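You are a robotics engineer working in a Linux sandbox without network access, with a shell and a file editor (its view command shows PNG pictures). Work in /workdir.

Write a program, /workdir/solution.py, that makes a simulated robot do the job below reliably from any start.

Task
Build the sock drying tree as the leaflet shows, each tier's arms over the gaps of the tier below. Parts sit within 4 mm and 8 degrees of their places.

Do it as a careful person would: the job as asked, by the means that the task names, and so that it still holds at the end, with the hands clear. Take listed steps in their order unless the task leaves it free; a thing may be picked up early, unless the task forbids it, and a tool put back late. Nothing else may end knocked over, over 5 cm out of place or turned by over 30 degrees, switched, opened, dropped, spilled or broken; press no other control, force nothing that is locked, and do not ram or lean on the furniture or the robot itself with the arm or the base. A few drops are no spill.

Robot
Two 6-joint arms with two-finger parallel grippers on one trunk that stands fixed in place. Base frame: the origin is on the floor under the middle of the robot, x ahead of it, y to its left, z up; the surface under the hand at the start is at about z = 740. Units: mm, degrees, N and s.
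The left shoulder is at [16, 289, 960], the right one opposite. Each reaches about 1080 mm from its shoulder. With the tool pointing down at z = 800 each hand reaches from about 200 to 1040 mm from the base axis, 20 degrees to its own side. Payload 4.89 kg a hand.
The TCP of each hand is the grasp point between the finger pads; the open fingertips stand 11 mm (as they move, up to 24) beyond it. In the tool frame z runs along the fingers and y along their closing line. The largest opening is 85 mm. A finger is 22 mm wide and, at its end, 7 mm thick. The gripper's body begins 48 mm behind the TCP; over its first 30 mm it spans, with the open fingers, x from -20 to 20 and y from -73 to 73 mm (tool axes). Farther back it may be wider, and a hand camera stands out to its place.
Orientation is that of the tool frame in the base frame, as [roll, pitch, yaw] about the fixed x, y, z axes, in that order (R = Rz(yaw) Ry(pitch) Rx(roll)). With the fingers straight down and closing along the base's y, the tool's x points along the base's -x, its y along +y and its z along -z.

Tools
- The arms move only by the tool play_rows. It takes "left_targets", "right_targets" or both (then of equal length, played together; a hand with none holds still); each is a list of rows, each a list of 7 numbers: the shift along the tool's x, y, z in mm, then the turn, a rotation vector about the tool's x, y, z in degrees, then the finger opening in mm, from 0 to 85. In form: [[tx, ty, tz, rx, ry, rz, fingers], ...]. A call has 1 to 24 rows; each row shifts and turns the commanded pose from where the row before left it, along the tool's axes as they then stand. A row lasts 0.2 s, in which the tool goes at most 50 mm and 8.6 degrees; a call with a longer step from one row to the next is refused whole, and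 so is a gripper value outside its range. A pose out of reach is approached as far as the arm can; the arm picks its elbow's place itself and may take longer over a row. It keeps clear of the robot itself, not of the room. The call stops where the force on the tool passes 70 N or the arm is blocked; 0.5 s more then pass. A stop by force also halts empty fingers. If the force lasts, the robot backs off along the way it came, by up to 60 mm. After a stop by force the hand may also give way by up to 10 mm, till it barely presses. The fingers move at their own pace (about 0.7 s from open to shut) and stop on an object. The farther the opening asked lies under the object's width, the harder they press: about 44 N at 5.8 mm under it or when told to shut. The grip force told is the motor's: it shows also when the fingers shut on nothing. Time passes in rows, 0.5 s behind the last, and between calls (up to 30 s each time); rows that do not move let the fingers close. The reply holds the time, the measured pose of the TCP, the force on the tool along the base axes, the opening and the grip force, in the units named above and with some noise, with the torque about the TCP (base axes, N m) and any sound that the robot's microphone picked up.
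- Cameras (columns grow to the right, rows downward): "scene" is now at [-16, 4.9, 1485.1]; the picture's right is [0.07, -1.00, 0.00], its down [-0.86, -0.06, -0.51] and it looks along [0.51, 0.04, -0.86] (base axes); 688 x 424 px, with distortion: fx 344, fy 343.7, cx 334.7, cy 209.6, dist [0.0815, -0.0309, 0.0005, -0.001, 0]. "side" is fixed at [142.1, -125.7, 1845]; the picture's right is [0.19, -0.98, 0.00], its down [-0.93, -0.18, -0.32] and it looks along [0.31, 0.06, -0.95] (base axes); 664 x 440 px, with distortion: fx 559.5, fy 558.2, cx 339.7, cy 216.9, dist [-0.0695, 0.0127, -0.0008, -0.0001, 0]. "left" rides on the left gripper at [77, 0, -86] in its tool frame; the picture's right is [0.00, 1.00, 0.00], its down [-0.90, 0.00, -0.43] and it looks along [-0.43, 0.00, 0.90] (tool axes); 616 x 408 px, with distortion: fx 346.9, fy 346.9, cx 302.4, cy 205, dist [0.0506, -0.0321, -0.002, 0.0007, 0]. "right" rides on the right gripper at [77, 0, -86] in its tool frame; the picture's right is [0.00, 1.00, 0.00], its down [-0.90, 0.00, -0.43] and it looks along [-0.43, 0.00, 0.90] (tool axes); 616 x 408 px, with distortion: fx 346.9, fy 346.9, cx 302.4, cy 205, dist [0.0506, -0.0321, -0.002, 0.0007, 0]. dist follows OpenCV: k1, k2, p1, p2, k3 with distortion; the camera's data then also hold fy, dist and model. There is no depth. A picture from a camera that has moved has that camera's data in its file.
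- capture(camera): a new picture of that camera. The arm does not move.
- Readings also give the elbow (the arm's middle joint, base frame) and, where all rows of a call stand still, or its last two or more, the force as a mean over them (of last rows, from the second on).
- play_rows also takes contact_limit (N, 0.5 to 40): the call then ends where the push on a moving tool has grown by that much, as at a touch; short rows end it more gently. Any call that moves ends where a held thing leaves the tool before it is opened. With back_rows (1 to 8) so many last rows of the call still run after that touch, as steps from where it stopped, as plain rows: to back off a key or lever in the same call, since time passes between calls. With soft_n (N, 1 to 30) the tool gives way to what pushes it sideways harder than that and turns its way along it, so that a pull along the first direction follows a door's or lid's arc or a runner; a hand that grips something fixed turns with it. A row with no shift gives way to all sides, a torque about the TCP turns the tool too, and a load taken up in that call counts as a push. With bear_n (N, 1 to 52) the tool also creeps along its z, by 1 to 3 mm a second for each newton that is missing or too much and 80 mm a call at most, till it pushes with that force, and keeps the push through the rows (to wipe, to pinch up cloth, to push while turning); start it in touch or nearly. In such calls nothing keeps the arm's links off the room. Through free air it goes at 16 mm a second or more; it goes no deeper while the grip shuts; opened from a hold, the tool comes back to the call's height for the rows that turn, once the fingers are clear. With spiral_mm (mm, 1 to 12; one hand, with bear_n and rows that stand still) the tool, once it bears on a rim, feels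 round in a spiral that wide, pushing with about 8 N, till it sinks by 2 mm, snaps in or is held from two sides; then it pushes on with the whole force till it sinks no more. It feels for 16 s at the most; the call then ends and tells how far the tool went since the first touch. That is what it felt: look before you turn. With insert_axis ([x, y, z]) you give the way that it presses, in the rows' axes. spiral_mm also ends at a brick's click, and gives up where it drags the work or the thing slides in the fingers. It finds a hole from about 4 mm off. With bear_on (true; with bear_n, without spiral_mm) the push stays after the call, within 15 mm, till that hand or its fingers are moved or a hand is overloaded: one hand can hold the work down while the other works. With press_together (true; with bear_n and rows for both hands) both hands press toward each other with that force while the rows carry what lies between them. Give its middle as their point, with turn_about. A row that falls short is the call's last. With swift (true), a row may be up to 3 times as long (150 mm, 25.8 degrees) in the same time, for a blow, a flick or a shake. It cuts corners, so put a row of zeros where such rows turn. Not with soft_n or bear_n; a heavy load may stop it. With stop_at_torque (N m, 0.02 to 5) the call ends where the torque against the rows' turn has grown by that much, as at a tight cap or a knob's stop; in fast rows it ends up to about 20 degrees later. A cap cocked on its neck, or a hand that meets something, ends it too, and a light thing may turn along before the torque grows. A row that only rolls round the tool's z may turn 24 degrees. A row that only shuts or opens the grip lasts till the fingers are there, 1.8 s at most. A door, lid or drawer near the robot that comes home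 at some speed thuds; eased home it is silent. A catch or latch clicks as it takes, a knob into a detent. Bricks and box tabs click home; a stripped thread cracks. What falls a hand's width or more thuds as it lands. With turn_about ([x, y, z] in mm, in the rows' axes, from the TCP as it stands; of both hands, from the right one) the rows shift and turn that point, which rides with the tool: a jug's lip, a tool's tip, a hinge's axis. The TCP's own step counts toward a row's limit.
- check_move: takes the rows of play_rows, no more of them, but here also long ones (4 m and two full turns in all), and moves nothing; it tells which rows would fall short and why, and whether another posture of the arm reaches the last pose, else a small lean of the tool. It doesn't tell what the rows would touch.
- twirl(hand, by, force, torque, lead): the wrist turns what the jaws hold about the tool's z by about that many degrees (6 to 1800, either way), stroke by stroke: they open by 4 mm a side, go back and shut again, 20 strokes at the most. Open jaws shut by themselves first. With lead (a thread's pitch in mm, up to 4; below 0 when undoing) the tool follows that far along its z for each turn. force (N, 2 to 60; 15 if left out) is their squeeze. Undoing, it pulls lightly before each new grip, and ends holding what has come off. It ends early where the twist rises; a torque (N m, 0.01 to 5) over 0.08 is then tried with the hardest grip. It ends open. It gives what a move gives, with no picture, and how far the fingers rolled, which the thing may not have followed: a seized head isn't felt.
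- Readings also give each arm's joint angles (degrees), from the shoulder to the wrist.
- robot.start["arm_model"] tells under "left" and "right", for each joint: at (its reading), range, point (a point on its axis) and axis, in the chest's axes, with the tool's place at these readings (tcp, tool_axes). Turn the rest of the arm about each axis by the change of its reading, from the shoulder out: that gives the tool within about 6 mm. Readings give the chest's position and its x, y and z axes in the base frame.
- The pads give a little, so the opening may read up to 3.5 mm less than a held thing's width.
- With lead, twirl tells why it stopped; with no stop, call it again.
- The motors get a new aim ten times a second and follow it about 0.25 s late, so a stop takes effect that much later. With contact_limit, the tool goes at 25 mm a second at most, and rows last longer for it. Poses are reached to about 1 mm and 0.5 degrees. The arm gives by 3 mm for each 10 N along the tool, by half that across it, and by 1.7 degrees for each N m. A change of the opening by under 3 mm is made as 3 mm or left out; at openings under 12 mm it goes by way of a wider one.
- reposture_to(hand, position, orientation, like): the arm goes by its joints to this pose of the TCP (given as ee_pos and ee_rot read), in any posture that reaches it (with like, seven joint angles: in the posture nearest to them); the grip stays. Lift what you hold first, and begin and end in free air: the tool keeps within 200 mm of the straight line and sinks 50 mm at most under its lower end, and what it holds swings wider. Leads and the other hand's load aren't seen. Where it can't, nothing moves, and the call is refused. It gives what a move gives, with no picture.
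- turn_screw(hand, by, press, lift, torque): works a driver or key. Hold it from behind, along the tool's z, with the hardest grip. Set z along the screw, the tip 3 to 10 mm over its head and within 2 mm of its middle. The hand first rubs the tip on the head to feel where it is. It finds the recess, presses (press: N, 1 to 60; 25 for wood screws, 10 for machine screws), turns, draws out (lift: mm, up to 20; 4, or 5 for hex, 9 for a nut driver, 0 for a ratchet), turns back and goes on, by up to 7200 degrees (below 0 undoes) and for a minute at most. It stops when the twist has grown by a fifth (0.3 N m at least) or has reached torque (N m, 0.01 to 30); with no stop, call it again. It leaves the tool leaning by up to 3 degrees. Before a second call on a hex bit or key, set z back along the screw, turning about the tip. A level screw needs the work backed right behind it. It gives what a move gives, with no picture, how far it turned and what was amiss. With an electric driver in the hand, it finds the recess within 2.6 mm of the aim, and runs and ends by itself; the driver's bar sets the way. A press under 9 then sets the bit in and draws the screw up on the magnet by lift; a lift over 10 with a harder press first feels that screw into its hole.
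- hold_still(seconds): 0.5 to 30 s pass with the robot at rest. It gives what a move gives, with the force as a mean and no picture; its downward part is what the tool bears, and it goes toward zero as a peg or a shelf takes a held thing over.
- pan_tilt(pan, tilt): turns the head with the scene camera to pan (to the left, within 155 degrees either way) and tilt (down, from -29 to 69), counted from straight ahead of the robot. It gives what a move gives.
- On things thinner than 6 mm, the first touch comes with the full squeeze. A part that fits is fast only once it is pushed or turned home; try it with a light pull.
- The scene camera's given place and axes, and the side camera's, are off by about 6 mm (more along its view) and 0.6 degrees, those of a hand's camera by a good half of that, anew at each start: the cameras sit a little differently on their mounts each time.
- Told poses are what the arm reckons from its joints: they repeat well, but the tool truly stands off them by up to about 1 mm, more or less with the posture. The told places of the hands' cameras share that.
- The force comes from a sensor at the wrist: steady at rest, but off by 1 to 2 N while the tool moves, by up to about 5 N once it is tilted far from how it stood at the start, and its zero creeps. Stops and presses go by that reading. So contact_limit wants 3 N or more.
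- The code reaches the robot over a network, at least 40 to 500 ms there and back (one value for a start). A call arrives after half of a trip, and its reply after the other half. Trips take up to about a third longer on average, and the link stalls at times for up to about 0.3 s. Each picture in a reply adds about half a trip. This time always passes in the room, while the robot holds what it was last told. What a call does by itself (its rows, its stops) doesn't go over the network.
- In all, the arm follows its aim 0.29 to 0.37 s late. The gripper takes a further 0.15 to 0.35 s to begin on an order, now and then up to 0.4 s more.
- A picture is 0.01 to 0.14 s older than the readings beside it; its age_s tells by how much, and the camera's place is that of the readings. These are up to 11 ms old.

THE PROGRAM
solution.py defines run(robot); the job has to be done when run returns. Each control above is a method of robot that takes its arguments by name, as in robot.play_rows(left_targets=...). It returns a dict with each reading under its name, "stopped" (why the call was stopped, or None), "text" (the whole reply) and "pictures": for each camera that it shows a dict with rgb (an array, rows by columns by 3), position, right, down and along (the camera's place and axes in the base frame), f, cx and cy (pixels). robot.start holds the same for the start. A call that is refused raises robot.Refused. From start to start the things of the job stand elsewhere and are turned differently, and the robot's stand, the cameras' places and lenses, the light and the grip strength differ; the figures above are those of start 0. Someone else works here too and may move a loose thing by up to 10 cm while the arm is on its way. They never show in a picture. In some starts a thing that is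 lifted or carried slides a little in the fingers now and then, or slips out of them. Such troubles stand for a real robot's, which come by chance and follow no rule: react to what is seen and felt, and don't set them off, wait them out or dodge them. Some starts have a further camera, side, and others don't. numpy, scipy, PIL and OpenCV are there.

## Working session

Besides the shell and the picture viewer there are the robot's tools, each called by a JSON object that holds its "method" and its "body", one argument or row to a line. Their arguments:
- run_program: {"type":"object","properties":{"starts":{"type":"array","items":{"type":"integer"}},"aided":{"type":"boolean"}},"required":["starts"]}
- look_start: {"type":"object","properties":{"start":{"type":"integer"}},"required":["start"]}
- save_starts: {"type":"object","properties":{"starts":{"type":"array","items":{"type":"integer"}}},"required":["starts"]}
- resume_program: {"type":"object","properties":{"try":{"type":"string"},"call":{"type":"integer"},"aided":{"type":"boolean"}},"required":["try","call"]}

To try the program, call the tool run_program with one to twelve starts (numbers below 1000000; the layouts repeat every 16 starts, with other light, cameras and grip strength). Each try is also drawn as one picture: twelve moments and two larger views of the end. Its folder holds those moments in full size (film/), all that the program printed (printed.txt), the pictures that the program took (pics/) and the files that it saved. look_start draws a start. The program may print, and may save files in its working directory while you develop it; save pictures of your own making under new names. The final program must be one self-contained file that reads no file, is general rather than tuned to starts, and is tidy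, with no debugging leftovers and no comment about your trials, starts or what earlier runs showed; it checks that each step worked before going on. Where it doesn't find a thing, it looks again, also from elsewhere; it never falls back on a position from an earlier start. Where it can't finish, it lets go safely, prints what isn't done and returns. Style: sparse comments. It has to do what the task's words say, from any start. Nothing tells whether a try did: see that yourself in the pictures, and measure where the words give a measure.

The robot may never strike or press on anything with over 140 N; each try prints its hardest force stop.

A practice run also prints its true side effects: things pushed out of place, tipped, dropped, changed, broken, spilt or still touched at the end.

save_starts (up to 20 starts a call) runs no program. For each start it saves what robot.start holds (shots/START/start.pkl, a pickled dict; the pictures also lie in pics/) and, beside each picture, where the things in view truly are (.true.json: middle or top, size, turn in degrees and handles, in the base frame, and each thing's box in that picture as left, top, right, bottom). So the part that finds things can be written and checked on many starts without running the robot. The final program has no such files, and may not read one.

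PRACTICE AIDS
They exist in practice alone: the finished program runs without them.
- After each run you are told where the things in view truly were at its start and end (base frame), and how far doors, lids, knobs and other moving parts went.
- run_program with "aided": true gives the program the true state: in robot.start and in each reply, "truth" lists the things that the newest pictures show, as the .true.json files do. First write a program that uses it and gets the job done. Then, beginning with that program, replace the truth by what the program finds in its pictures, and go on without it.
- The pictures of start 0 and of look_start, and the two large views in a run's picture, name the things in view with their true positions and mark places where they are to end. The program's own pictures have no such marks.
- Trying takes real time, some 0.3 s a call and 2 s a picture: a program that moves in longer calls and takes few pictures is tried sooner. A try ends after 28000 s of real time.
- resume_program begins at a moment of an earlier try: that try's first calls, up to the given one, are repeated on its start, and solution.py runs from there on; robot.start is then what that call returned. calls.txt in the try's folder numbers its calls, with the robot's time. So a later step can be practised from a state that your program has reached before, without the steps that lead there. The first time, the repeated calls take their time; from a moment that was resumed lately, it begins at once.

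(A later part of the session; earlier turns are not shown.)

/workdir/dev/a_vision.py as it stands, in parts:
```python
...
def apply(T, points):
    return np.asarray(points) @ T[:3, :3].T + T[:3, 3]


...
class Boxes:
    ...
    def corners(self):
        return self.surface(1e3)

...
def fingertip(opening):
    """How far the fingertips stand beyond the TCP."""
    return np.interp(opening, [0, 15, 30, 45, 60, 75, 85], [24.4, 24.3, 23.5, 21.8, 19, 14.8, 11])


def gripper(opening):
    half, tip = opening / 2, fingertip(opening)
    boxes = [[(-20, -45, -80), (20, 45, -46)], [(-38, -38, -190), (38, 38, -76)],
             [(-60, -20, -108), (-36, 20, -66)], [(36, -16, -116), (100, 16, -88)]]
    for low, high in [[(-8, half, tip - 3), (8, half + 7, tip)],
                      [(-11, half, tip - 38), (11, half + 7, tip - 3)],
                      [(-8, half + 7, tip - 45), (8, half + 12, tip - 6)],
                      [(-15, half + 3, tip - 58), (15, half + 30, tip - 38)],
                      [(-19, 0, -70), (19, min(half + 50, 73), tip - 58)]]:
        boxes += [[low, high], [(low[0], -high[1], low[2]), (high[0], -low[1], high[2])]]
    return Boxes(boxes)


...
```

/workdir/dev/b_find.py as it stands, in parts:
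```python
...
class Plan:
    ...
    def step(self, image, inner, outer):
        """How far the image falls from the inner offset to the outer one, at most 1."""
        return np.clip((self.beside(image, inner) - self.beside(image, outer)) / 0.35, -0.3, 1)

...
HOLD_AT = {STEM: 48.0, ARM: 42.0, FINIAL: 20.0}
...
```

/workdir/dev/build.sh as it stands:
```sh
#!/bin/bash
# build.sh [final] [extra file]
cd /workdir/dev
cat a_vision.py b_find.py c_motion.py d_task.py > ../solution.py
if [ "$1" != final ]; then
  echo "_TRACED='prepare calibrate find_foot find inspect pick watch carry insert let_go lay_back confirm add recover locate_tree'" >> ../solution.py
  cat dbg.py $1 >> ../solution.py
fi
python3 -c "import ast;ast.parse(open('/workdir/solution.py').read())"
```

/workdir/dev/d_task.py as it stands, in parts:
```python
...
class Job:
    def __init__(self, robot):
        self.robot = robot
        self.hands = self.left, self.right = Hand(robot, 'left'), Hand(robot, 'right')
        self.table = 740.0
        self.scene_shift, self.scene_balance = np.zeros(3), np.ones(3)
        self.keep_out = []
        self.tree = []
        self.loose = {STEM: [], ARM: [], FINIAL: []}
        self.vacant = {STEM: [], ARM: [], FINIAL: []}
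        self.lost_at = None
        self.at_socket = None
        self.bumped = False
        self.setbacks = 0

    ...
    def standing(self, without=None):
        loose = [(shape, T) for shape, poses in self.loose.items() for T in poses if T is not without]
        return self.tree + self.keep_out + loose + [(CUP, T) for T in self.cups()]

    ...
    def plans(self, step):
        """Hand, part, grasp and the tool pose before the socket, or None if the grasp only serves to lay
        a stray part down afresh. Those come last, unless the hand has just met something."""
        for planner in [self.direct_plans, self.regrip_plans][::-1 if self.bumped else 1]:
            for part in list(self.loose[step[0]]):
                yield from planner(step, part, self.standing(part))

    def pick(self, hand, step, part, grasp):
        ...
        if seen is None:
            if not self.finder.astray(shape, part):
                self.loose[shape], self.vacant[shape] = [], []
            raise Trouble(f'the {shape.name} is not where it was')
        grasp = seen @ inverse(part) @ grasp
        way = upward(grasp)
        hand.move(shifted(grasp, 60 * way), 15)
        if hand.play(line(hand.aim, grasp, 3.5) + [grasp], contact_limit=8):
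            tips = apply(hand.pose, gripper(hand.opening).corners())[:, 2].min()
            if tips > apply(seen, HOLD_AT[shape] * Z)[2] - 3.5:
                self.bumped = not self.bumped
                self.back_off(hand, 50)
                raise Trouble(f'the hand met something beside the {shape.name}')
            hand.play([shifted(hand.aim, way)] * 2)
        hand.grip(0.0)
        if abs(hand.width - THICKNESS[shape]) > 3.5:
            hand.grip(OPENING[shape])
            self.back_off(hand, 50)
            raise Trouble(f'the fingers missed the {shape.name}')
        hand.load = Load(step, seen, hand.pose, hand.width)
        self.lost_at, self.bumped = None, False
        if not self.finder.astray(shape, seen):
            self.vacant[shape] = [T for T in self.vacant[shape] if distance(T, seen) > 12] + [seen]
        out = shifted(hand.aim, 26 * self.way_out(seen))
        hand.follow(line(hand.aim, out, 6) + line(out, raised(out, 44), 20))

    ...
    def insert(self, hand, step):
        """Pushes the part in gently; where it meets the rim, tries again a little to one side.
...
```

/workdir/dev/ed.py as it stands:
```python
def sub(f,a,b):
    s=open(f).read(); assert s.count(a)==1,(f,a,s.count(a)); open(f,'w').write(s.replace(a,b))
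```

View /workdir/runs/030_start1015/film.png

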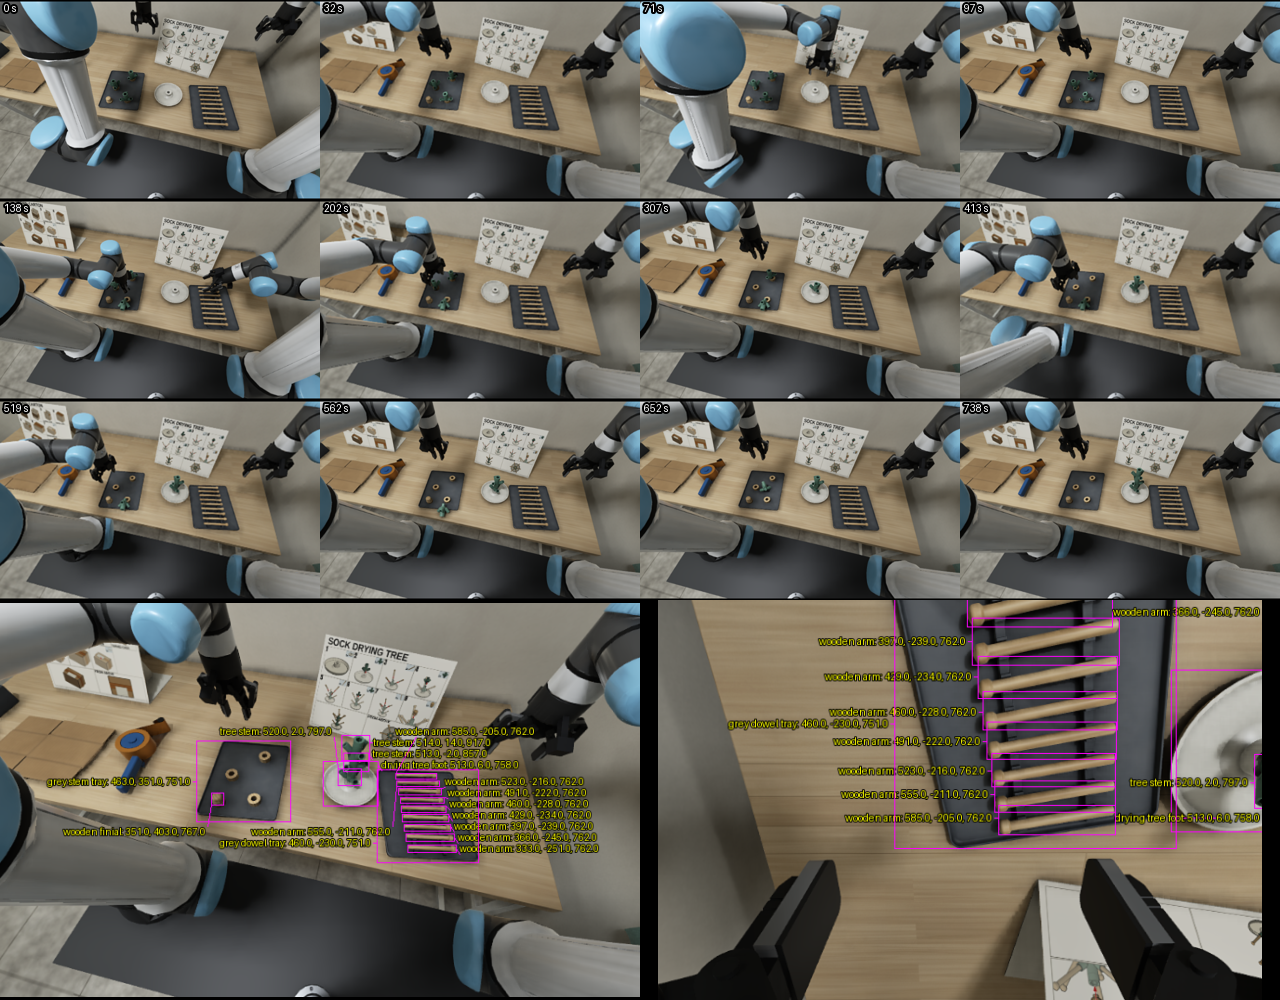

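```bash
cd /workdir/dev; cat x_fault.py x_f1.py; grep -v "^   " ../runs/030_start1015/log.txt | head -120
```

```text
# ---- fault injection: opens the fingers somewhere between the lift and the socket
_FA = {'plan': None, 'n': 0, 'armed': None, 'rng': None}
_STEPS_HIT = None
def _truth_dump(robot, near):
    r = robot._r.capture(camera='scene')
    for t in r.get('truth', []):
        c = np.array(t['centre'])
        odd = (t['name'] == 'wooden arm' and not (abs(c[2] - 762) < 2 and t['tilt'] == 90) and not (c[2] > 830 and 44 < t['tilt'] < 51)) or (t['name'] in ('tree stem', 'wooden finial') and t['tilt'] > 5)
        if odd: print('  TRUE', t['name'], t['centre'], t['yaw'], t['tilt'])
_follow0, _add0, _carry0 = Hand.follow, Job.add, Job.carry
def _add1(self, step):
    if _FA['plan'] is None:
        rng = _FA['rng'] = np.random.default_rng(int(self.robot.start['pictures']['scene']['rgb'].sum()) + _SEED)
        _FA['plan'] = _PLAN(rng)
    k = len(self.tree) - 1
    _FA['armed'] = (_FA['rng'].uniform() if k in _FA['plan'] else None); _FA['k'] = k
    if k > max(_FA['plan'] | _FA.setdefault('done', set()) | {-1}) and _STOP_EARLY: raise SystemExit
    return _add0(self, step)
Job.add = _add1
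def _follow1(self, path):
    import sys
    who = sys._getframe(1).f_code.co_name; u = _FA['armed']
    if u is not None and self.load and ((who == 'pick' and u < 0.3) or (who == 'carry' and u >= 0.3)):
        s = 0.5 + u / 0.6 if who == 'pick' else (u - 0.3) / 0.7
        _FA['armed'] = None; _FA['plan'].discard(_FA['k']); _FA['done'].add(_FA['k'])
        self.play(path[:max(1, int(round(s * len(path))))] )
        self.grip(self.width + 22); self.grip(0.0)
        print('INJECTED drop of', self.load.shape.name, 'step', _FA['k'], 'at', self.pose[:3, 3].round(0))
        _truth_dump(self.robot, self.pose[:3, 3])
        self.check_load()
    return _follow0(self, path)
Hand.follow = _follow1
_run1 = run
def run(robot):
    try: _run1(robot)
    except SystemExit: print('INJECTION test done')
_SEED=1; _STOP_EARLY=True
def _PLAN(rng): return {0, 1, 3, 4}
> prepare t=0 call=0 cpu=1
> find_foot right . t=6 call=5 cpu=1
> calibrate right . t=10 call=8 cpu=3
  !! calibrate the foot is not where it was
  !! prepare the foot is not where it was
Setback: the foot is not where it was.
> recover t=24 call=17 cpu=7
> prepare t=28 call=19 cpu=7
> find_foot right . t=32 call=22 cpu=7
> calibrate right . t=36 call=25 cpu=9
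> calibrate left . t=66 call=42 cpu=16
> add stem/. t=97 call=60 cpu=24
> find stem/. t=97 call=60 cpu=24
> inspect stem . t=97 call=61 cpu=24
> watch right stem/. . t=118 call=69 cpu=33
> pick left stem/. . . t=123 call=71 cpu=33
INJ stem 0 ['([338.0, 292.0, 766.0], -83.0, 90)']
  !! pick the stem slipped out
  !! add the stem slipped out
Setback: the stem slipped out.
> recover t=138 call=78 cpu=34
> locate_tree right t=144 call=82 cpu=34
> find_foot right . t=152 call=87 cpu=34
> add stem/. t=156 call=90 cpu=35
> find stem/. t=156 call=90 cpu=35
> inspect stem . t=161 call=93 cpu=35
> inspect stem . t=171 call=99 cpu=96
> inspect stem . t=212 call=105 cpu=100
> inspect stem . t=225 call=110 cpu=100
> inspect stem . t=228 call=113 cpu=100
> watch right stem/. . t=235 call=119 cpu=101
> pick left stem/. . . t=241 call=121 cpu=101
> carry left stem/. . t=252 call=126 cpu=102
> insert left stem/. t=257 call=129 cpu=102
> let_go left 44.0 t=264 call=132 cpu=104
> confirm stem/. 0.5/0.5/4/1.5/1.5/2 t=268 call=134 cpu=104
> add stem/. t=268 call=136 cpu=106
> watch right stem/. . t=274 call=138 cpu=106
> pick left stem/. . . t=279 call=141 cpu=106
INJ stem 1 ['([338.0, 292.0, 766.0], -83.0, 90)']
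  !! pick the stem slipped out
  !! add the stem slipped out
Setback: the stem slipped out.
> recover t=294 call=148 cpu=107
> locate_tree right t=300 call=152 cpu=107
> find_foot right . t=307 call=157 cpu=107
> add stem/. t=311 call=160 cpu=110
> find stem/. t=311 call=160 cpu=110
> inspect stem . t=318 call=163 cpu=111
> watch right stem/. . t=341 call=171 cpu=119
> pick left stem/. . . t=345 call=173 cpu=119
> carry left stem/. . t=356 call=178 cpu=120
> insert left stem/. t=362 call=182 cpu=120
> let_go left 44.0 t=370 call=185 cpu=123
> confirm stem/. 0.5/0.5/4/1.5/1.5/2 t=374 call=187 cpu=123
> add stem/. t=374 call=189 cpu=126
> find stem/. t=374 call=189 cpu=126
> inspect stem . t=385 call=194 cpu=126
> inspect stem . t=394 call=200 cpu=145
> inspect stem . t=417 call=203 cpu=145
> inspect stem . t=423 call=208 cpu=145
> inspect stem . t=426 call=211 cpu=145
> inspect stem . t=430 call=215 cpu=145
> inspect stem . t=442 call=223 cpu=163
> inspect stem . t=465 call=226 cpu=164
> inspect stem . t=468 call=229 cpu=164
> inspect stem . t=474 call=234 cpu=164
> inspect stem . t=477 call=237 cpu=164
> inspect stem . t=479 call=240 cpu=164
> pick left stem/. . . t=525 call=250 cpu=193
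INJ stem 2 ['([301.0, 286.0, 764.0], -70.0, 113)']
  !! pick the stem slipped out
  !! add the stem slipped out
Setback: the stem slipped out.
> recover t=541 call=257 cpu=194
> locate_tree right t=548 call=261 cpu=194
> find_foot right . t=550 call=264 cpu=194
> add stem/. t=555 call=267 cpu=197
> find stem/. t=555 call=267 cpu=197
> inspect stem . t=562 call=270 cpu=198
> pick left stem/. . . t=605 call=279 cpu=224
> lay_back left t=616 call=284 cpu=224
> let_go left 42.0 t=627 call=288 cpu=224
  !! add the stem needs another grip
Setback: the stem needs another grip.
> recover t=631 call=290 cpu=224
> locate_tree right t=634 call=292 cpu=224
> find_foot right . t=639 call=295 cpu=224
> add stem/. t=644 call=299 cpu=228
> find stem/. t=644 call=299 cpu=228
> inspect stem . t=652 call=302 cpu=228
> watch right stem/. . t=688 call=311 cpu=247
> pick left stem/. . . t=692 call=313 cpu=248
> carry left stem/. . t=704 call=318 cpu=248
> insert left stem/. t=712 call=322 cpu=249
> let_go left 44.0 t=720 call=325 cpu=252
> confirm stem/. 0.5/0.5/4/1.5/1.5/2 t=725 call=327 cpu=252
The tree is built.
END t=737 calls=334 cpu=254
```

```bash
cd /workdir/runs; for f in $(grep -l "slipped out" */log.txt | grep -v "^0\(16\|27\|29\|30\)"); do echo $f; grep -v "^   " $f | grep -n "^> add\|Setback.*slipped" | awk '/add/{n++} /Setback/{print "   after add #" n, $0}'; done
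```

```text
028_start49/log.txt
   after add #5 42:Setback: the stem slipped out.
028_start51/log.txt
   after add #5 42:Setback: the stem slipped out.
```

```bash
cd /workdir/dev; cat > x_f1.py <<'E'
_SEED=2; _STOP_EARLY=True
def _PLAN(rng): return {1, 3, 6}
E
cat x_fault.py x_f1.py > /tmp/x.py; ./build.sh /tmp/x.py
```

```text
(no output)
```

{"method": "run_program", "body": {
  "starts": [1001,1003,1006,1012,1013],
  "aided": true
}}

```text
start 1001: the program ran to its end; ended at 960 s after 443 calls; force stops 0; side effects: none; picture: runs/031_start1001/film.png
truly, at the start (base frame, mm): drying tree foot middle [505.0, 52.0, 758.0], turned 70.0 degrees; tree stem middle [528.0, 266.0, 784.0], turned -82.0 degrees; wooden arm middle [330.0, -251.0, 762.0], turned -172.0 degrees; wooden arm middle [363.0, -246.0, 762.0], turned 8.0 degrees; wooden arm middle [394.0, -242.0, 762.0], turned 8.0 degrees; tree stem middle [447.0, 367.0, 784.0], turned -42.0 degrees; wooden arm middle [426.0, -237.0, 762.0], turned 8.0 degrees; wooden arm middle [458.0, -233.0, 762.0], turned 8.0 degrees; wooden arm middle [488.0, -228.0, 762.0], turned -172.0 degrees; tree stem middle [344.0, 274.0, 784.0], turned -112.0 degrees; wooden arm middle [521.0, -224.0, 762.0], turned 8.0 degrees; wooden arm middle [553.0, -219.0, 762.0], turned 8.0 degrees; wooden arm middle [584.0, -215.0, 762.0], turned -172.0 degrees; wooden finial middle [337.0, 392.0, 767.0], turned -92.0 degrees; grey dowel tray middle [458.0, -235.0, 751.0], turned -82.0 degrees; grey stem tray middle [439.0, 323.0, 751.0], turned -92.0 degrees
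truly, at the end (base frame, mm): drying tree foot middle [505.0, 52.0, 758.0], turned 70.0 degrees; tree stem middle [528.0, 266.0, 784.0], turned -82.0 degrees; wooden arm middle [338.0, -249.0, 762.0], turned -172.0 degrees; wooden arm middle [370.0, -245.0, 762.0], turned 8.0 degrees; wooden arm middle [401.0, -240.0, 762.0], turned 8.0 degrees; tree stem middle [502.0, 44.0, 857.0], turned -111.0 degrees; wooden arm middle [463.0, 104.0, 895.0], turned -67.0 degrees; wooden arm middle [441.0, 3.0, 763.0], turned 98.0 degrees; wooden arm middle [572.0, 62.0, 895.0], turned -155.0 degrees; tree stem middle [510.0, 45.0, 797.0], turned -50.0 degrees; wooden arm middle [549.0, 0.0, 835.0], turned 85.0 degrees; wooden arm middle [438.0, 40.0, 835.0], turned -6.0 degrees; wooden arm middle [528.0, 115.0, 835.0], turned -29.0 degrees; wooden finial middle [337.0, 392.0, 767.0], turned -92.0 degrees; grey stem tray middle [439.0, 323.0, 751.0], turned -92.0 degrees; drying tree leaflet middle [816.0, 4.0, 873.0], turned -99.0 degrees
INJECTED drop of arm step 1 at [ 586. -224.  829.] @95
Setback: the arm slipped out. @95
Setback: the fingers missed the arm. @129
Setback: the fingers missed the arm. @161
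Setback: the hand met something beside the arm. @189
Setback: the fingers missed the arm. @222
INJECTED drop of arm step 3 at [ 526. -233.  813.] @298
Setback: the arm slipped out. @298
INJECTED drop of arm step 6 at [455. -46. 975.] @398
Setback: the arm slipped out. @398
END t=959 calls=440 cpu=221 @440
INJECTION test done @440

start 1003: the program ran to its end; ended at 748 s after 372 calls; force stops 0; side effects: none; picture: runs/031_start1003/film.png
truly, at the start (base frame, mm): drying tree foot middle [615.0, -61.0, 758.0], turned 80.0 degrees; tree stem middle [659.0, 197.0, 784.0], turned -83.0 degrees; wooden arm middle [439.0, -330.0, 762.0], turned 178.0 degrees; wooden arm middle [472.0, -331.0, 762.0], turned -2.0 degrees; wooden arm middle [504.0, -332.0, 762.0], turned -2.0 degrees; tree stem middle [580.0, 299.0, 784.0], turned -43.0 degrees; wooden arm middle [536.0, -333.0, 762.0], turned -2.0 degrees; wooden arm middle [568.0, -334.0, 762.0], turned -2.0 degrees; wooden arm middle [599.0, -335.0, 762.0], turned 178.0 degrees; tree stem middle [475.0, 208.0, 784.0], turned -113.0 degrees; wooden arm middle [632.0, -336.0, 762.0], turned -2.0 degrees; wooden arm middle [664.0, -337.0, 762.0], turned -2.0 degrees; wooden arm middle [695.0, -338.0, 762.0], turned 178.0 degrees; wooden finial middle [470.0, 326.0, 767.0], turned -93.0 degrees; grey dowel tray middle [568.0, -336.0, 751.0], turned -92.0 degrees; grey stem tray middle [571.0, 255.0, 751.0], turned -93.0 degrees
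truly, at the end (base frame, mm): drying tree foot middle [582.0, 0.0, 758.0], turned 80.0 degrees; tree stem middle [659.0, 197.0, 784.0], turned -83.0 degrees; wooden arm middle [443.0, -329.0, 762.0], turned 178.0 degrees; wooden arm middle [476.0, -331.0, 762.0], turned -2.0 degrees; wooden arm middle [508.0, -332.0, 762.0], turned -2.0 degrees; tree stem middle [580.0, -9.0, 857.0], turned -100.0 degrees; wooden arm middle [530.0, 44.0, 895.0], turned 123.0 degrees; wooden arm middle [646.0, 22.0, 895.0], turned -177.0 degrees; wooden arm middle [633.0, -45.0, 835.0], turned 155.0 degrees; tree stem middle [588.0, -6.0, 797.0], turned -41.0 degrees; wooden arm middle [675.0, -110.0, 757.0], turned 32.0 degrees; wooden arm middle [518.0, -22.0, 835.0], turned -16.0 degrees; wooden arm middle [595.0, 66.0, 835.0], turned -36.0 degrees; wooden finial middle [470.0, 326.0, 767.0], turned -93.0 degrees; grey stem tray middle [571.0, 255.0, 751.0], turned -93.0 degrees; drying tree leaflet middle [926.0, -97.0, 873.0], turned -100.0 degrees
Setback: the foot is not where it was. @17
INJECTED drop of arm step 1 at [ 695. -348.  842.] @111
Setback: the arm slipped out. @111
INJECTED drop of arm step 3 at [650. -85. 917.] @194
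Setback: the arm slipped out. @194
INJECTED drop of arm step 6 at [ 532. -230.  976.] @325
Setback: the arm slipped out. @325
END t=747 calls=369 cpu=146 @369
INJECTION test done @369

start 1006: the program ran to its end; ended at 798 s after 341 calls; force stops 0; side effects: none; picture: runs/031_start1006/film.png
truly, at the start (base frame, mm): drying tree foot middle [486.0, 84.0, 758.0], turned 63.0 degrees; tree stem middle [540.0, 332.0, 784.0], turned -76.0 degrees; wooden arm middle [325.0, -217.0, 762.0], turned -179.0 degrees; wooden arm middle [358.0, -217.0, 762.0], turned 1.0 degrees; wooden arm middle [390.0, -216.0, 762.0], turned 1.0 degrees; tree stem middle [449.0, 424.0, 784.0], turned -36.0 degrees; wooden arm middle [422.0, -216.0, 762.0], turned 1.0 degrees; wooden arm middle [454.0, -215.0, 762.0], turned 1.0 degrees; wooden arm middle [485.0, -215.0, 762.0], turned -179.0 degrees; tree stem middle [357.0, 320.0, 784.0], turned -106.0 degrees; wooden arm middle [518.0, -214.0, 762.0], turned 1.0 degrees; wooden arm middle [550.0, -213.0, 762.0], turned 1.0 degrees; wooden arm middle [581.0, -213.0, 762.0], turned -179.0 degrees; wooden finial middle [336.0, 437.0, 767.0], turned -86.0 degrees; grey dowel tray middle [454.0, -217.0, 751.0], turned -89.0 degrees; drying tree leaflet middle [774.0, 4.0, 873.0], turned -93.0 degrees
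truly, at the end (base frame, mm): drying tree foot middle [486.0, 84.0, 758.0], turned 63.0 degrees; tree stem middle [540.0, 332.0, 784.0], turned -76.0 degrees; wooden arm middle [321.0, -217.0, 762.0], turned -179.0 degrees; wooden arm middle [448.0, 140.0, 895.0], turned -40.0 degrees; wooden arm middle [385.0, -216.0, 762.0], turned -180.0 degrees; tree stem middle [483.0, 76.0, 857.0], turned -115.0 degrees; wooden arm middle [417.0, -216.0, 762.0], turned -178.0 degrees; wooden arm middle [401.0, -218.0, 764.0], turned 178.0 degrees; wooden arm middle [554.0, 89.0, 895.0], turned -159.0 degrees; tree stem middle [491.0, 77.0, 797.0], turned -56.0 degrees; wooden arm middle [525.0, 28.0, 835.0], turned -11.0 degrees; wooden arm middle [516.0, 145.0, 835.0], turned -132.0 degrees; wooden arm middle [419.0, 79.0, 835.0], turned -12.0 degrees; wooden finial middle [336.0, 437.0, 767.0], turned -86.0 degrees; grey stem tray middle [446.0, 379.0, 751.0], turned -86.0 degrees; drying tree leaflet middle [774.0, 4.0, 873.0], turned -93.0 degrees
INJECTED drop of arm step 1 at [ 580. -222.  802.] @92
Setback: the arm slipped out. @92
INJECTED drop of arm step 3 at [532. -48. 917.] @173
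Setback: the arm slipped out. @173
INJECTED drop of arm step 6 at [ 453. -219.  915.] @290
Setback: the arm slipped out. @290
END t=796 calls=338 cpu=139 @338
INJECTION test done @338

start 1012: the program ran to its end; ended at 1154 s after 460 calls; force stops 0; side effects: none; picture: runs/031_start1012/film.png
truly, at the start (base frame, mm): drying tree foot middle [526.0, -23.0, 758.0], turned -20.0 degrees; tree stem middle [596.0, 223.0, 784.0], turned -86.0 degrees; wooden arm middle [375.0, -314.0, 762.0], turned -176.0 degrees; wooden arm middle [408.0, -312.0, 762.0], turned 4.0 degrees; wooden arm middle [440.0, -310.0, 762.0], turned 4.0 degrees; tree stem middle [520.0, 328.0, 784.0], turned -46.0 degrees; wooden arm middle [472.0, -308.0, 762.0], turned 4.0 degrees; wooden arm middle [504.0, -306.0, 762.0], turned 4.0 degrees; wooden arm middle [535.0, -304.0, 762.0], turned -176.0 degrees; tree stem middle [412.0, 241.0, 784.0], turned -116.0 degrees; wooden arm middle [568.0, -302.0, 762.0], turned 4.0 degrees; wooden arm middle [600.0, -300.0, 762.0], turned 4.0 degrees; wooden arm middle [631.0, -298.0, 762.0], turned -176.0 degrees; wooden finial middle [411.0, 359.0, 767.0], turned -96.0 degrees; drying tree leaflet middle [884.0, -68.0, 873.0], turned -105.0 degrees; grey dowel tray middle [503.0, -308.0, 751.0], turned -86.0 degrees
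truly, at the end (base frame, mm): drying tree foot middle [527.0, -23.0, 758.0], turned -20.0 degrees; tree stem middle [596.0, 223.0, 784.0], turned -86.0 degrees; wooden arm middle [381.0, -313.0, 762.0], turned 3.0 degrees; wooden arm middle [410.0, -268.0, 762.0], turned 0.0 degrees; wooden arm middle [445.0, -310.0, 762.0], turned 3.0 degrees; tree stem middle [520.0, 328.0, 784.0], turned -46.0 degrees; wooden arm middle [477.0, -308.0, 762.0], turned 3.0 degrees; wooden arm middle [509.0, -306.0, 762.0], turned 3.0 degrees; wooden arm middle [540.0, -304.0, 762.0], turned 4.0 degrees; tree stem middle [528.0, -31.0, 797.0], turned -80.0 degrees; wooden arm middle [568.0, -248.0, 761.0], turned -35.0 degrees; wooden arm middle [463.0, 0.0, 835.0], turned -36.0 degrees; wooden arm middle [579.0, 20.0, 835.0], turned -147.0 degrees; wooden finial middle [411.0, 359.0, 767.0], turned -96.0 degrees; grey dowel tray middle [508.0, -308.0, 751.0], turned -87.0 degrees; grey stem tray middle [510.0, 284.0, 751.0], turned -96.0 degrees
INJECTED drop of arm step 1 at [ 420. -308.  956.] @97
Setback: the arm slipped out. @97
Setback: the hand met something beside the arm. @128
INJECTED drop of arm step 3 at [ 558. -214.  914.] @205
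Setback: the arm slipped out. @205
Setback: the fingers missed the arm. @238
Setback: the hand met something beside the arm. @266
Setback: the fingers missed the arm. @296
Setback: the fingers missed the arm. @322
Setback: the hand met something beside the arm. @349
Setback: the hand met something beside the arm. @376
Setback: the hand met something beside the arm. @403
Setback: the hand met something beside the arm. @430
Setback: the hand met something beside the arm. @455
Stopped after too many setbacks. Not fitted: arm, stem, arm, arm, arm, stem, arm, arm, arm, finial. @455
END t=1154 calls=458 cpu=356 @458

start 1013: the program ran to its end; ended at 795 s after 362 calls; force stops 0; side effects: none; picture: runs/031_start1013/film.png
truly, at the start (base frame, mm): drying tree foot middle [493.0, -57.0, 758.0], turned 75.0 degrees; tree stem middle [530.0, 209.0, 784.0], turned -76.0 degrees; wooden arm middle [331.0, -390.0, 762.0], turned -175.0 degrees; wooden arm middle [364.0, -387.0, 762.0], turned 5.0 degrees; wooden arm middle [395.0, -385.0, 762.0], turned 5.0 degrees; tree stem middle [438.0, 301.0, 784.0], turned -36.0 degrees; wooden arm middle [427.0, -382.0, 762.0], turned 5.0 degrees; wooden arm middle [459.0, -379.0, 762.0], turned 5.0 degrees; wooden arm middle [490.0, -376.0, 762.0], turned -175.0 degrees; tree stem middle [346.0, 198.0, 784.0], turned -106.0 degrees; wooden arm middle [523.0, -373.0, 762.0], turned 5.0 degrees; wooden arm middle [555.0, -370.0, 762.0], turned 5.0 degrees; wooden arm middle [586.0, -368.0, 762.0], turned -175.0 degrees; wooden finial middle [326.0, 314.0, 767.0], turned -86.0 degrees; drying tree leaflet middle [838.0, -14.0, 873.0], turned -108.0 degrees; grey dowel tray middle [459.0, -381.0,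 751.0], turned -85.0 degrees
truly, at the end (base frame, mm): drying tree foot middle [493.0, -57.0, 758.0], turned 75.0 degrees; tree stem middle [530.0, 209.0, 784.0], turned -76.0 degrees; wooden arm middle [335.0, -390.0, 762.0], turned -175.0 degrees; wooden arm middle [368.0, -387.0, 762.0], turned 5.0 degrees; wooden arm middle [400.0, -384.0, 762.0], turned 5.0 degrees; tree stem middle [502.0, -55.0, 857.0], turned 16.0 degrees; wooden arm middle [431.0, -381.0, 762.0], turned 5.0 degrees; wooden arm middle [478.0, -123.0, 895.0], turned -21.0 degrees; wooden arm middle [445.0, -10.0, 895.0], turned -51.0 degrees; tree stem middle [500.0, -63.0, 797.0], turned -44.0 degrees; wooden arm middle [542.0, -105.0, 835.0], turned 119.0 degrees; wooden arm middle [428.0, -75.0, 835.0], turned -1.0 degrees; wooden arm middle [511.0, 9.0, 835.0], turned -60.0 degrees; wooden finial middle [326.0, 314.0, 767.0], turned -86.0 degrees; grey stem tray middle [435.0, 256.0, 751.0], turned -86.0 degrees; grey dowel tray middle [463.0, -380.0, 751.0], turned -85.0 degrees
INJECTED drop of arm step 1 at [ 586. -376.  814.] @94
Setback: the arm slipped out. @94
INJECTED drop of arm step 3 at [ 559. -120.  899.] @180
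Setback: the arm slipped out. @180
Setback: the arm is not where it was. @214
INJECTED drop of arm step 6 at [ 461. -388.  865.] @316
Setback: the arm slipped out. @316
END t=794 calls=359 cpu=142 @359
INJECTION test done @359
```

```bash
cd /workdir/dev; for s in 1001 1012; do echo == $s; awk '/TRUE/{print} /^> pick/{p=1} p&&/fit#.* fit |play|!!/{print} /^> (carry|recover)/{p=0}' ../runs/031_start$s/log.txt | cut -c1-190 | awk 'NR>0' | grep -n "TRUE\|contact_limit\|!! pick\|play . 3 " | head -70; done
```

```text
== 1001
5:   play l 19 {'contact_limit': 8} [346.4 281.9 827.7] e [-0.3  0.2  1.6] 0.3 F [0.4 0.2 0.3] w 42.0 
6:   play l 3  [346.4 281.9 827.7] e [-0.3  0.2  1.6] 0.3 F [0.1 0.2 0.3] w 28.0 
15:   play r 19 {'contact_limit': 8} [ 585.3 -223.6  772.9] e [-0.8  1.7 -0.3] 0.4 F [-0.9 -1.1  1.9] w 21.2 
16:   play r 3  [ 585.3 -223.6  773. ] e [-0.8  1.7 -0.2] 0.3 F [-0.9 -1.   1.9] w 12.0 
18:   play r 3  [ 586.4 -223.6  828.8] e [0.3 1.7 0.3] 0.4 F [-1.1 -0.9  1.2] w 33.6 
19:   play r 3  [ 586.4 -223.6  828.8] e [0.3 1.7 0.3] 0.4 F [-1.1 -0.9  1.3] w 0.0 
20:  TRUE wooden arm [581.0, -217.0, 765.0] -162.0 94
21:  !! pick the arm slipped out
29:   play r 19 {'contact_limit': 8} [ 591.5 -256.   780.2] e [-0.1  0.7  6. ] 0.1 F [-1.3 -1.   3. ] w 20.8 stopped in row 18 (right hand): the force on the tool changed by as much as was aske
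31:   play r 3  [ 591.3 -256.   781. ] e [-0.2  0.  -0.2] 0.1 F [-1.1 -0.9  2.4] w 19.2 
32:   play r 3  [ 591.4 -256.   781.1] e [-0.1  0.  -0.1] 0.2 F [-1.  -0.9  2.2] w 21.2 
34:  !! pick the fingers missed the arm
42:   play r 19 {'contact_limit': 8} [ 592.5 -256.5  780. ] e [ 0.3 -0.1  6.2] 0.4 F [-1.1 -1.5  2.8] w 21.2 stopped in row 19 (right hand): the force on the tool changed by as much as was aske
44:   play r 3  [ 592.2 -256.6  780.9] e [-0.3 -0.1 -0.1] 0.1 F [-1.4 -1.2  1.9] w 19.6 
45:   play r 3  [ 592.2 -256.6  780.9] e [-0.3 -0.1 -0.1] 0.1 F [-1.1 -1.1  1.9] w 21.2 
47:  !! pick the fingers missed the arm
55:   play r 19 {'contact_limit': 8} [ 590.5 -244.7  786.1] e [0.8 0.3 8.4] 0.3 F [-0.1  0.7  0.9] w 20.8 stopped in row 18 (right hand): the force on the tool changed by as much as was asked; 
57:  !! pick the hand met something beside the arm
65:   play r 19 {'contact_limit': 8} [ 590.6 -251.4  782.3] e [-0.7  0.3  5.1] 0.2 F [-0.4 -0.9  2.1] w 20.8 stopped in row 19 (right hand): the force on the tool changed by as much as was aske
67:   play r 3  [ 590.6 -251.6  783.3] e [-0.  -0.2  0. ] 0.0 F [-0.3 -0.4  1.2] w 19.6 
68:   play r 3  [ 590.6 -251.6  783.3] e [-0.  -0.2  0. ] 0.0 F [-0.6 -0.5  1. ] w 20.8 
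70:  !! pick the fingers missed the arm
78:   play r 19 {'contact_limit': 8} [ 589.7 -223.9  780.9] e [-0.2  0.7 -0. ] 0.2 F [-0.9  0.2  1.4] w 21.6 
79:   play r 3  [ 589.6 -223.9  780.9] e [-0.3  0.7 -0. ] 0.2 F [-1.2  0.   1.4] w 12.0 
87:   play r 19 {'contact_limit': 8} [ 557.1 -229.4  773.1] e [ 0.4  0.3 -0.1] 0.3 F [-1.1 -0.6  1.4] w 20.4 
88:   play r 3  [ 557.1 -229.4  773.1] e [ 0.4  0.3 -0.1] 0.3 F [-1.  -0.8  1.4] w 11.6 
96:   play r 19 {'contact_limit': 8} [ 526.8 -232.3  772.4] e [ 0.5  1.6 -0.8] 0.5 F [-0.9 -0.9  1.5] w 20.8 
97:   play r 3  [ 526.7 -232.3  772.4] e [ 0.4  1.6 -0.8] 0.2 F [-1.  -0.6  1.6] w 11.6 
99:   play r 3  [ 526.5 -232.6  812.8] e [ 0.2  1.3 -1. ] 0.2 F [-1.3 -0.7  1.1] w 33.6 
100:   play r 3  [ 526.5 -232.6  812.8] e [ 0.2  1.3 -1. ] 0.2 F [-1.2 -0.7  1.1] w 0.0 
101:  !! pick the arm slipped out
109:   play r 19 {'contact_limit': 8} [ 528.  -226.8  771.8] e [ 1.2 -0.3 -1.3] 0.3 F [-1.2 -0.2  1.5] w 20.8 
110:   play r 3  [ 528.  -226.8  771.7] e [ 1.2 -0.3 -1.4] 0.3 F [-1.2 -0.3  1.5] w 11.6 
116:   play l 19 {'contact_limit': 8} [440.2 372.5 826.5] e [-0.4  0.4  0.2] 0.6 F [0.2 0.3 0.3] w 41.6 
117:   play l 3  [440.1 372.5 826.6] e [-0.5  0.4  0.3] 0.6 F [0.1 0.3 0.4] w 28.0 
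125:   play r 19 {'contact_limit': 8} [ 497.2 -237.2  773.8] e [-0.   0.7  0.6] 0.5 F [-0.8 -0.8  1.7] w 21.2 
126:   play r 3  [ 497.2 -237.2  773.9] e [-0.   0.7  0.7] 0.3 F [-1.3 -0.8  1.7] w 11.6 
135:   play r 19 {'contact_limit': 8} [ 465.2 -242.5  772.5] e [-0.7 -0.1 -0.6] 0.4 F [-0.9 -0.7  1.3] w 20.8 
136:   play r 3  [ 465.2 -242.5  772.4] e [-0.7 -0.1 -0.7] 0.4 F [-1.1 -0.7  1.2] w 11.6 
138:  TRUE wooden arm [441.0, 3.0, 763.0] 98.0 97
145:   play r 19 {'contact_limit': 8} [ 434.4 -244.9  775.1] e [0.4 0.1 0.2] 0.2 F [-1.2 -0.1  1. ] w 21.2 
146:   play r 3  [ 434.4 -244.9  775.1] e [0.4 0.1 0.2] 0.2 F [-1.  -0.3  1.1] w 11.6 
== 1012
4:   play l 19 {'contact_limit': 8} [416.1 247.8 827.7] e [ 0.3 -0.5  1.6] 0.3 F [0.3 0.2 0.1] w 42.1 
5:   play l 3  [416.1 247.8 827.4] e [ 0.3 -0.5  1.3] 0.2 F [0.2 0.1 0. ] w 28.1 
13:   play r 19 {'contact_limit': 8} [ 409.9 -325.6  773.6] e [ 0.1 -0.3 -1.1] 0.3 F [ 0.8 -0.3  0.8] w 21.2 
14:   play r 3  [ 409.7 -325.6  773.7] e [-0.1 -0.3 -1. ] 0.3 F [ 0.6 -0.4  0.9] w 12.0 
16:  TRUE wooden arm [406.0, -269.0, 763.0] -59.0 96
23:   play r 19 {'contact_limit': 8} [ 405.9 -277.6  781.5] e [ 0.1 -0.1  9.2] 0.2 F [ 0.9 -0.8  0.9] w 20.7 stopped in row 17 (right hand): the force on the tool changed by as much as was aske
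25:  !! pick the hand met something beside the arm
33:   play r 19 {'contact_limit': 8} [ 634.8 -306.8  773.1] e [ 0.4  1.3 -0.3] 0.5 F [ 1.4 -0.5  1. ] w 20.7 
34:   play r 3  [ 634.7 -306.8  773.2] e [ 0.3  1.3 -0.2] 0.4 F [ 1.2 -0.8  0.8] w 12.0 
42:   play r 19 {'contact_limit': 8} [ 603.7 -309.5  773.4] e [-0.   0.4  0. ] 0.3 F [ 1.3 -0.9  0.9] w 21.2 
43:   play r 3  [ 603.7 -309.5  773.5] e [-0.   0.4  0.1] 0.3 F [ 1.4 -0.8  0.9] w 11.5 
51:   play r 19 {'contact_limit': 8} [ 572.2 -311.5  772.1] e [-0.1  0.2 -1.3] 0.5 F [ 1.4 -0.8  0.3] w 20.5 
52:   play r 3  [ 572.1 -311.4  772.1] e [-0.2  0.3 -1.3] 0.0 F [ 1.1 -1.1  0.6] w 11.5 
54:  TRUE wooden arm [567.0, -247.0, 761.0] -27.0 82
61:   play r 19 {'contact_limit': 8} [ 568.8 -254.3  776.9] e [0.2 1.3 5.6] 0.4 F [ 1.  -0.8 -0.2] w 20.7 stopped in row 19 (right hand): the force on the tool changed by as much as was asked; 
63:   play r 3  [ 568.8 -254.2  778. ] e [0.  0.1 0.1] 0.1 F [ 0.7 -0.6  0.6] w 18.9 
64:   play r 3  [ 568.8 -254.2  778. ] e [0.  0.1 0.1] 0.1 F [ 1.2 -0.5  0.2] w 21.2 
66:  !! pick the fingers missed the arm
74:   play r 19 {'contact_limit': 8} [ 569.8 -255.5  784.1] e [ 1.  -0.2 13.1] 0.5 F [ 1.1 -0.8  0.5] w 21.6 stopped in row 16 (right hand): the force on the tool changed by as much as was aske
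76:  !! pick the hand met something beside the arm
84:   play r 19 {'contact_limit': 8} [ 567.3 -247.8  780.4] e [-0.4 -0.9  5.8] 0.1 F [ 1.3 -0.7  0.4] w 21.2 stopped in row 19 (right hand): the force on the tool changed by as much as was aske
86:   play r 3  [ 566.9 -247.9  781.9] e [-0.4 -0.1  0.5] 0.0 F [ 1.1 -1.1 -0. ] w 19.1 
87:   play r 3  [ 566.8 -247.9  781.9] e [-0.5 -0.1  0.5] 0.1 F [ 1.1 -1.2 -0.3] w 21.6 
89:  !! pick the fingers missed the arm
97:   play r 19 {'contact_limit': 8} [ 571.2 -249.1  780. ] e [1.1 0.4 5.9] 0.2 F [ 1.6 -0.4  1.2] w 20.7 stopped in row 19 (right hand): the force on the tool changed by as much as was asked; 
99:   play r 3  [ 570.9 -249.   780.8] e [-0.5  0.1 -0.2] 0.3 F [ 0.7 -1.2  0. ] w 19.1 
100:   play r 3  [ 571.  -249.   780.8] e [-0.4  0.1 -0.2] 0.3 F [ 0.9 -1.1 -0. ] w 21.2 
102:  !! pick the fingers missed the arm
111:   play r 19 {'contact_limit': 8} [ 564.8 -252.6  784. ] e [-2.  -1.3 10.4] 0.2 F [ 0.9 -0.2  0.5] w 20.7 stopped in row 17 (right hand): the force on the tool changed by as much as was aske
113:  !! pick the hand met something beside the arm
121:   play r 19 {'contact_limit': 8} [ 569.9 -255.8  784.4] e [ 0.7 -0.7 13.6] 0.3 F [ 1.4 -1.3  0.6] w 21.2 stopped in row 16 (right hand): the force on the tool changed by as much as was aske
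123:  !! pick the hand met something beside the arm
131:   play r 19 {'contact_limit': 8} [ 565.  -251.4  784. ] e [-1.8 -0.1 10.3] 0.5 F [ 0.7 -0.8  0.5] w 21.6 stopped in row 17 (right hand): the force on the tool changed by as much as was aske
133:  !! pick the hand met something beside the arm
141:   play r 19 {'contact_limit': 8} [ 568.9 -251.5  782. ] e [ 0.3 -0.3  8. ] 0.2 F [ 0.2 -0.6  0.6] w 20.7 stopped in row 19 (right hand): the force on the tool changed by as much as was aske
143:  !! pick the hand met something beside the arm
151:   play r 19 {'contact_limit': 8} [ 570.2 -250.7  787.5] e [ 1.4 -0.7 13.6] 0.3 F [ 0.1 -0.4 -0.3] w 21.2 stopped in row 16 (right hand): the force on the tool changed by as much as was aske
153:  !! pick the hand met something beside the arm
```

```bash
cd /workdir/dev; ls ../runs/031_start1012/pics | tail -8; cat show.py | head -30; f=$(ls ../runs/031_start1012/pics/*right.png | tail -3); python3 show.py 2 1.3 $f
```

```text
490_scene.json
490_scene.png
493_right.json
493_right.png
496_right.json
496_right.png
499_right.json
499_right.png
import sys,pickle,cv2,numpy as np
def load(f):
    if f.endswith('.pkl'): return pickle.load(open(f,'rb'))['rgb'][:,:,::-1].copy()
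    return cv2.imread(f)
cols=int(sys.argv[1]); sc=float(sys.argv[2]); fs=sys.argv[3:]
ims=[]
for f in fs:
    crop=None
    if '@' in f: f,c=f.split('@'); crop=list(map(int,c.split(',')))
    im=load(f)
    if crop: im=im[crop[1]:crop[3],crop[0]:crop[2]]
    im=cv2.resize(im,None,fx=sc,fy=sc,interpolation=cv2.INTER_CUBIC if sc>1 else cv2.INTER_AREA)
    import os
    if os.environ.get('FLIP'): im=im[::-1,::-1].copy()
    cv2.putText(im,f.split('/')[-1],(4,14),0,.5,(0,0,255),1); ims.append(im)
H=max(i.shape[0] for i in ims);W=max(i.shape[1] for i in ims)
ims=[cv2.copyMakeBorder(i,0,H-i.shape[0],0,W-i.shape[1],0) for i in ims]
while len(ims)%cols: ims.append(ims[0]*0)
cv2.imwrite(os.environ.get('OUT','/tmp/v.png'),np.vstack([np.hstack(ims[i:i+cols]) for i in range(0,len(ims),cols)]))
```

View /tmp/v.png

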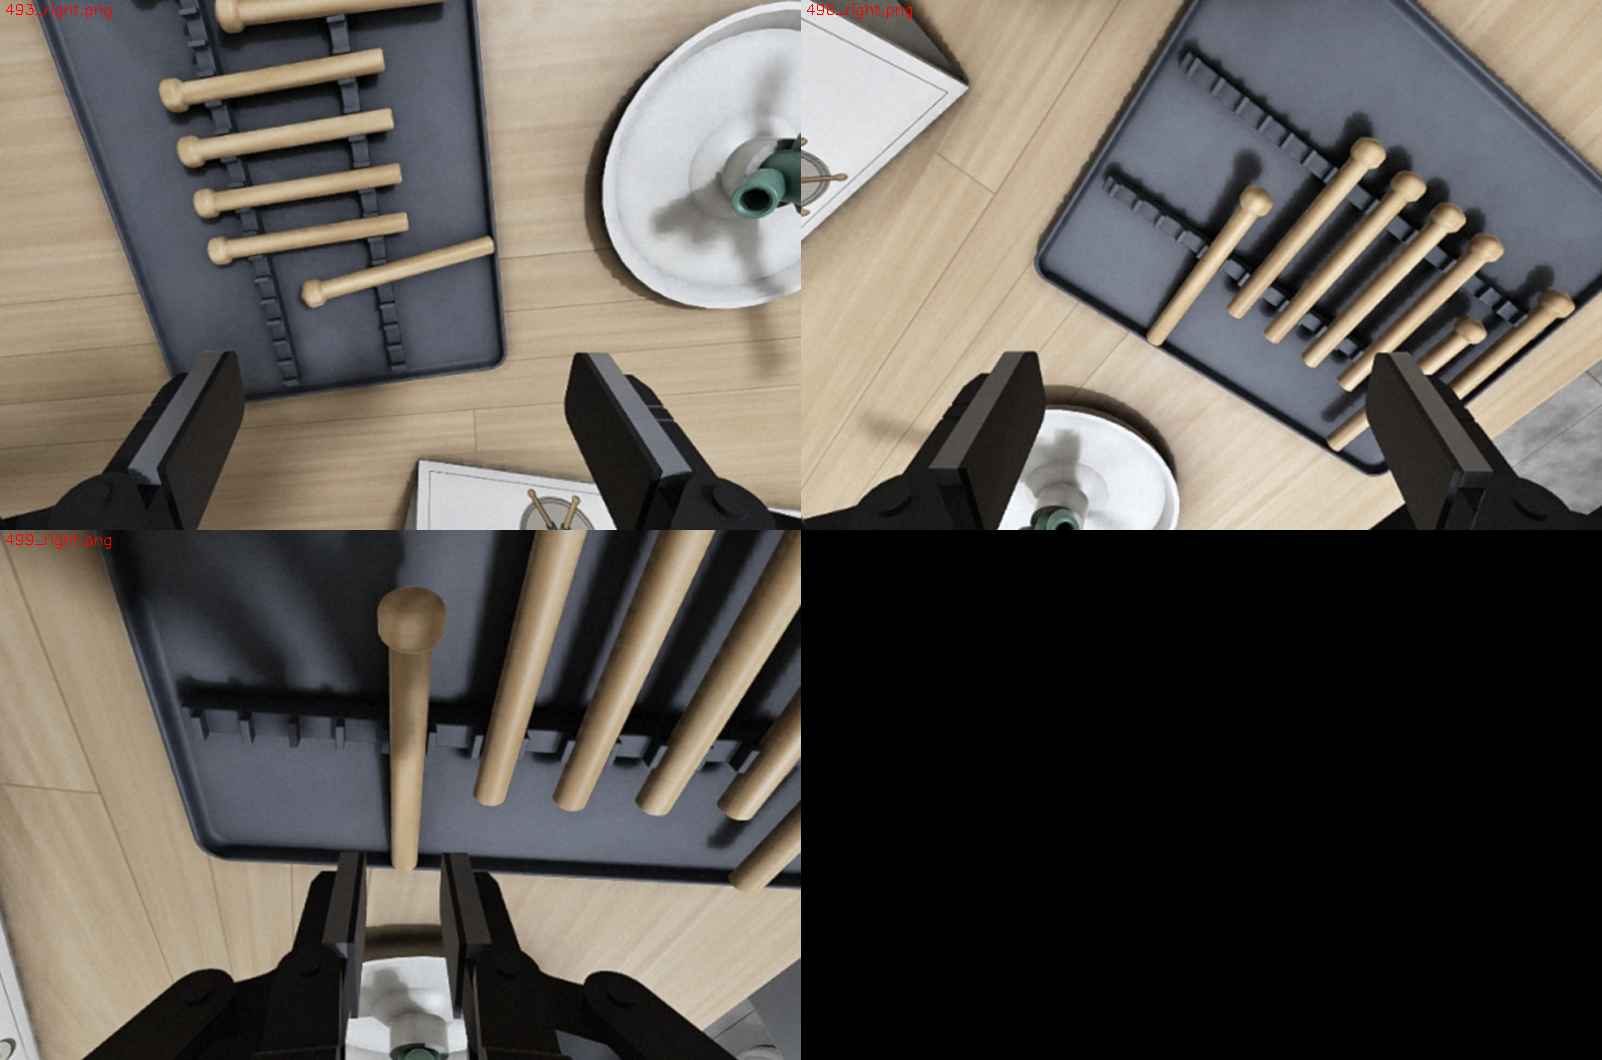

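```bash
cd /workdir/dev; for f in a_vision b_find c_motion d_task; do cp $f.py $f.v6; done; cat > /tmp/e.py <<'E'
import sys; sys.path.insert(0, '.')
from ed import sub
sub('a_vision.py', '''def gripper(opening):
''', '''def finger_ends(opening):
    half, tip = opening / 2, fingertip(opening)
    return Boxes([[(-6, y, tip - 2), (6, y + 7, tip + 3)] for y in (half, -half - 7)])


def gripper(opening):
''')
sub('d_task.py', "        self.bumped = False\n", "        self.snags = []\n")
sub('d_task.py', '''        a stray part down afresh. Those come last, unless the hand has just met something."""
        for planner in [self.direct_plans, self.regrip_plans][::-1 if self.bumped else 1]:
            for part in list(self.loose[step[0]]):
                yield from planner(step, part, self.standing(part))
''', '''        a stray part down afresh. Grasps where the fingers have just met something come last."""
        for shunned in [self.snags, []] if self.snags else [[]]:
            for planner, part in product((self.direct_plans, self.regrip_plans), self.loose[step[0]]):
                yield from planner(step, part, self.standing(part) + shunned)
''')
sub('d_task.py', '''            tips = apply(hand.pose, gripper(hand.opening).corners())[:, 2].min()
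            if tips > apply(seen, HOLD_AT[shape] * Z)[2] - 3.5:
                self.bumped = not self.bumped
''', '''            self.snags.append((finger_ends(hand.opening), hand.pose))
            tips = apply(hand.pose, gripper(hand.opening).corners())[:, 2].min()
            if tips > apply(seen, HOLD_AT[shape] * Z)[2] - 3.5:
''')
sub('d_task.py', "self.lost_at, self.bumped = None, False", "self.lost_at, self.snags = None, []")
E
python3 /tmp/e.py; grep -n "bumped" *.py | head; cat x_fault.py x_f1.py > /tmp/x.py; ./build.sh /tmp/x.py
```

```text
(no output)
```

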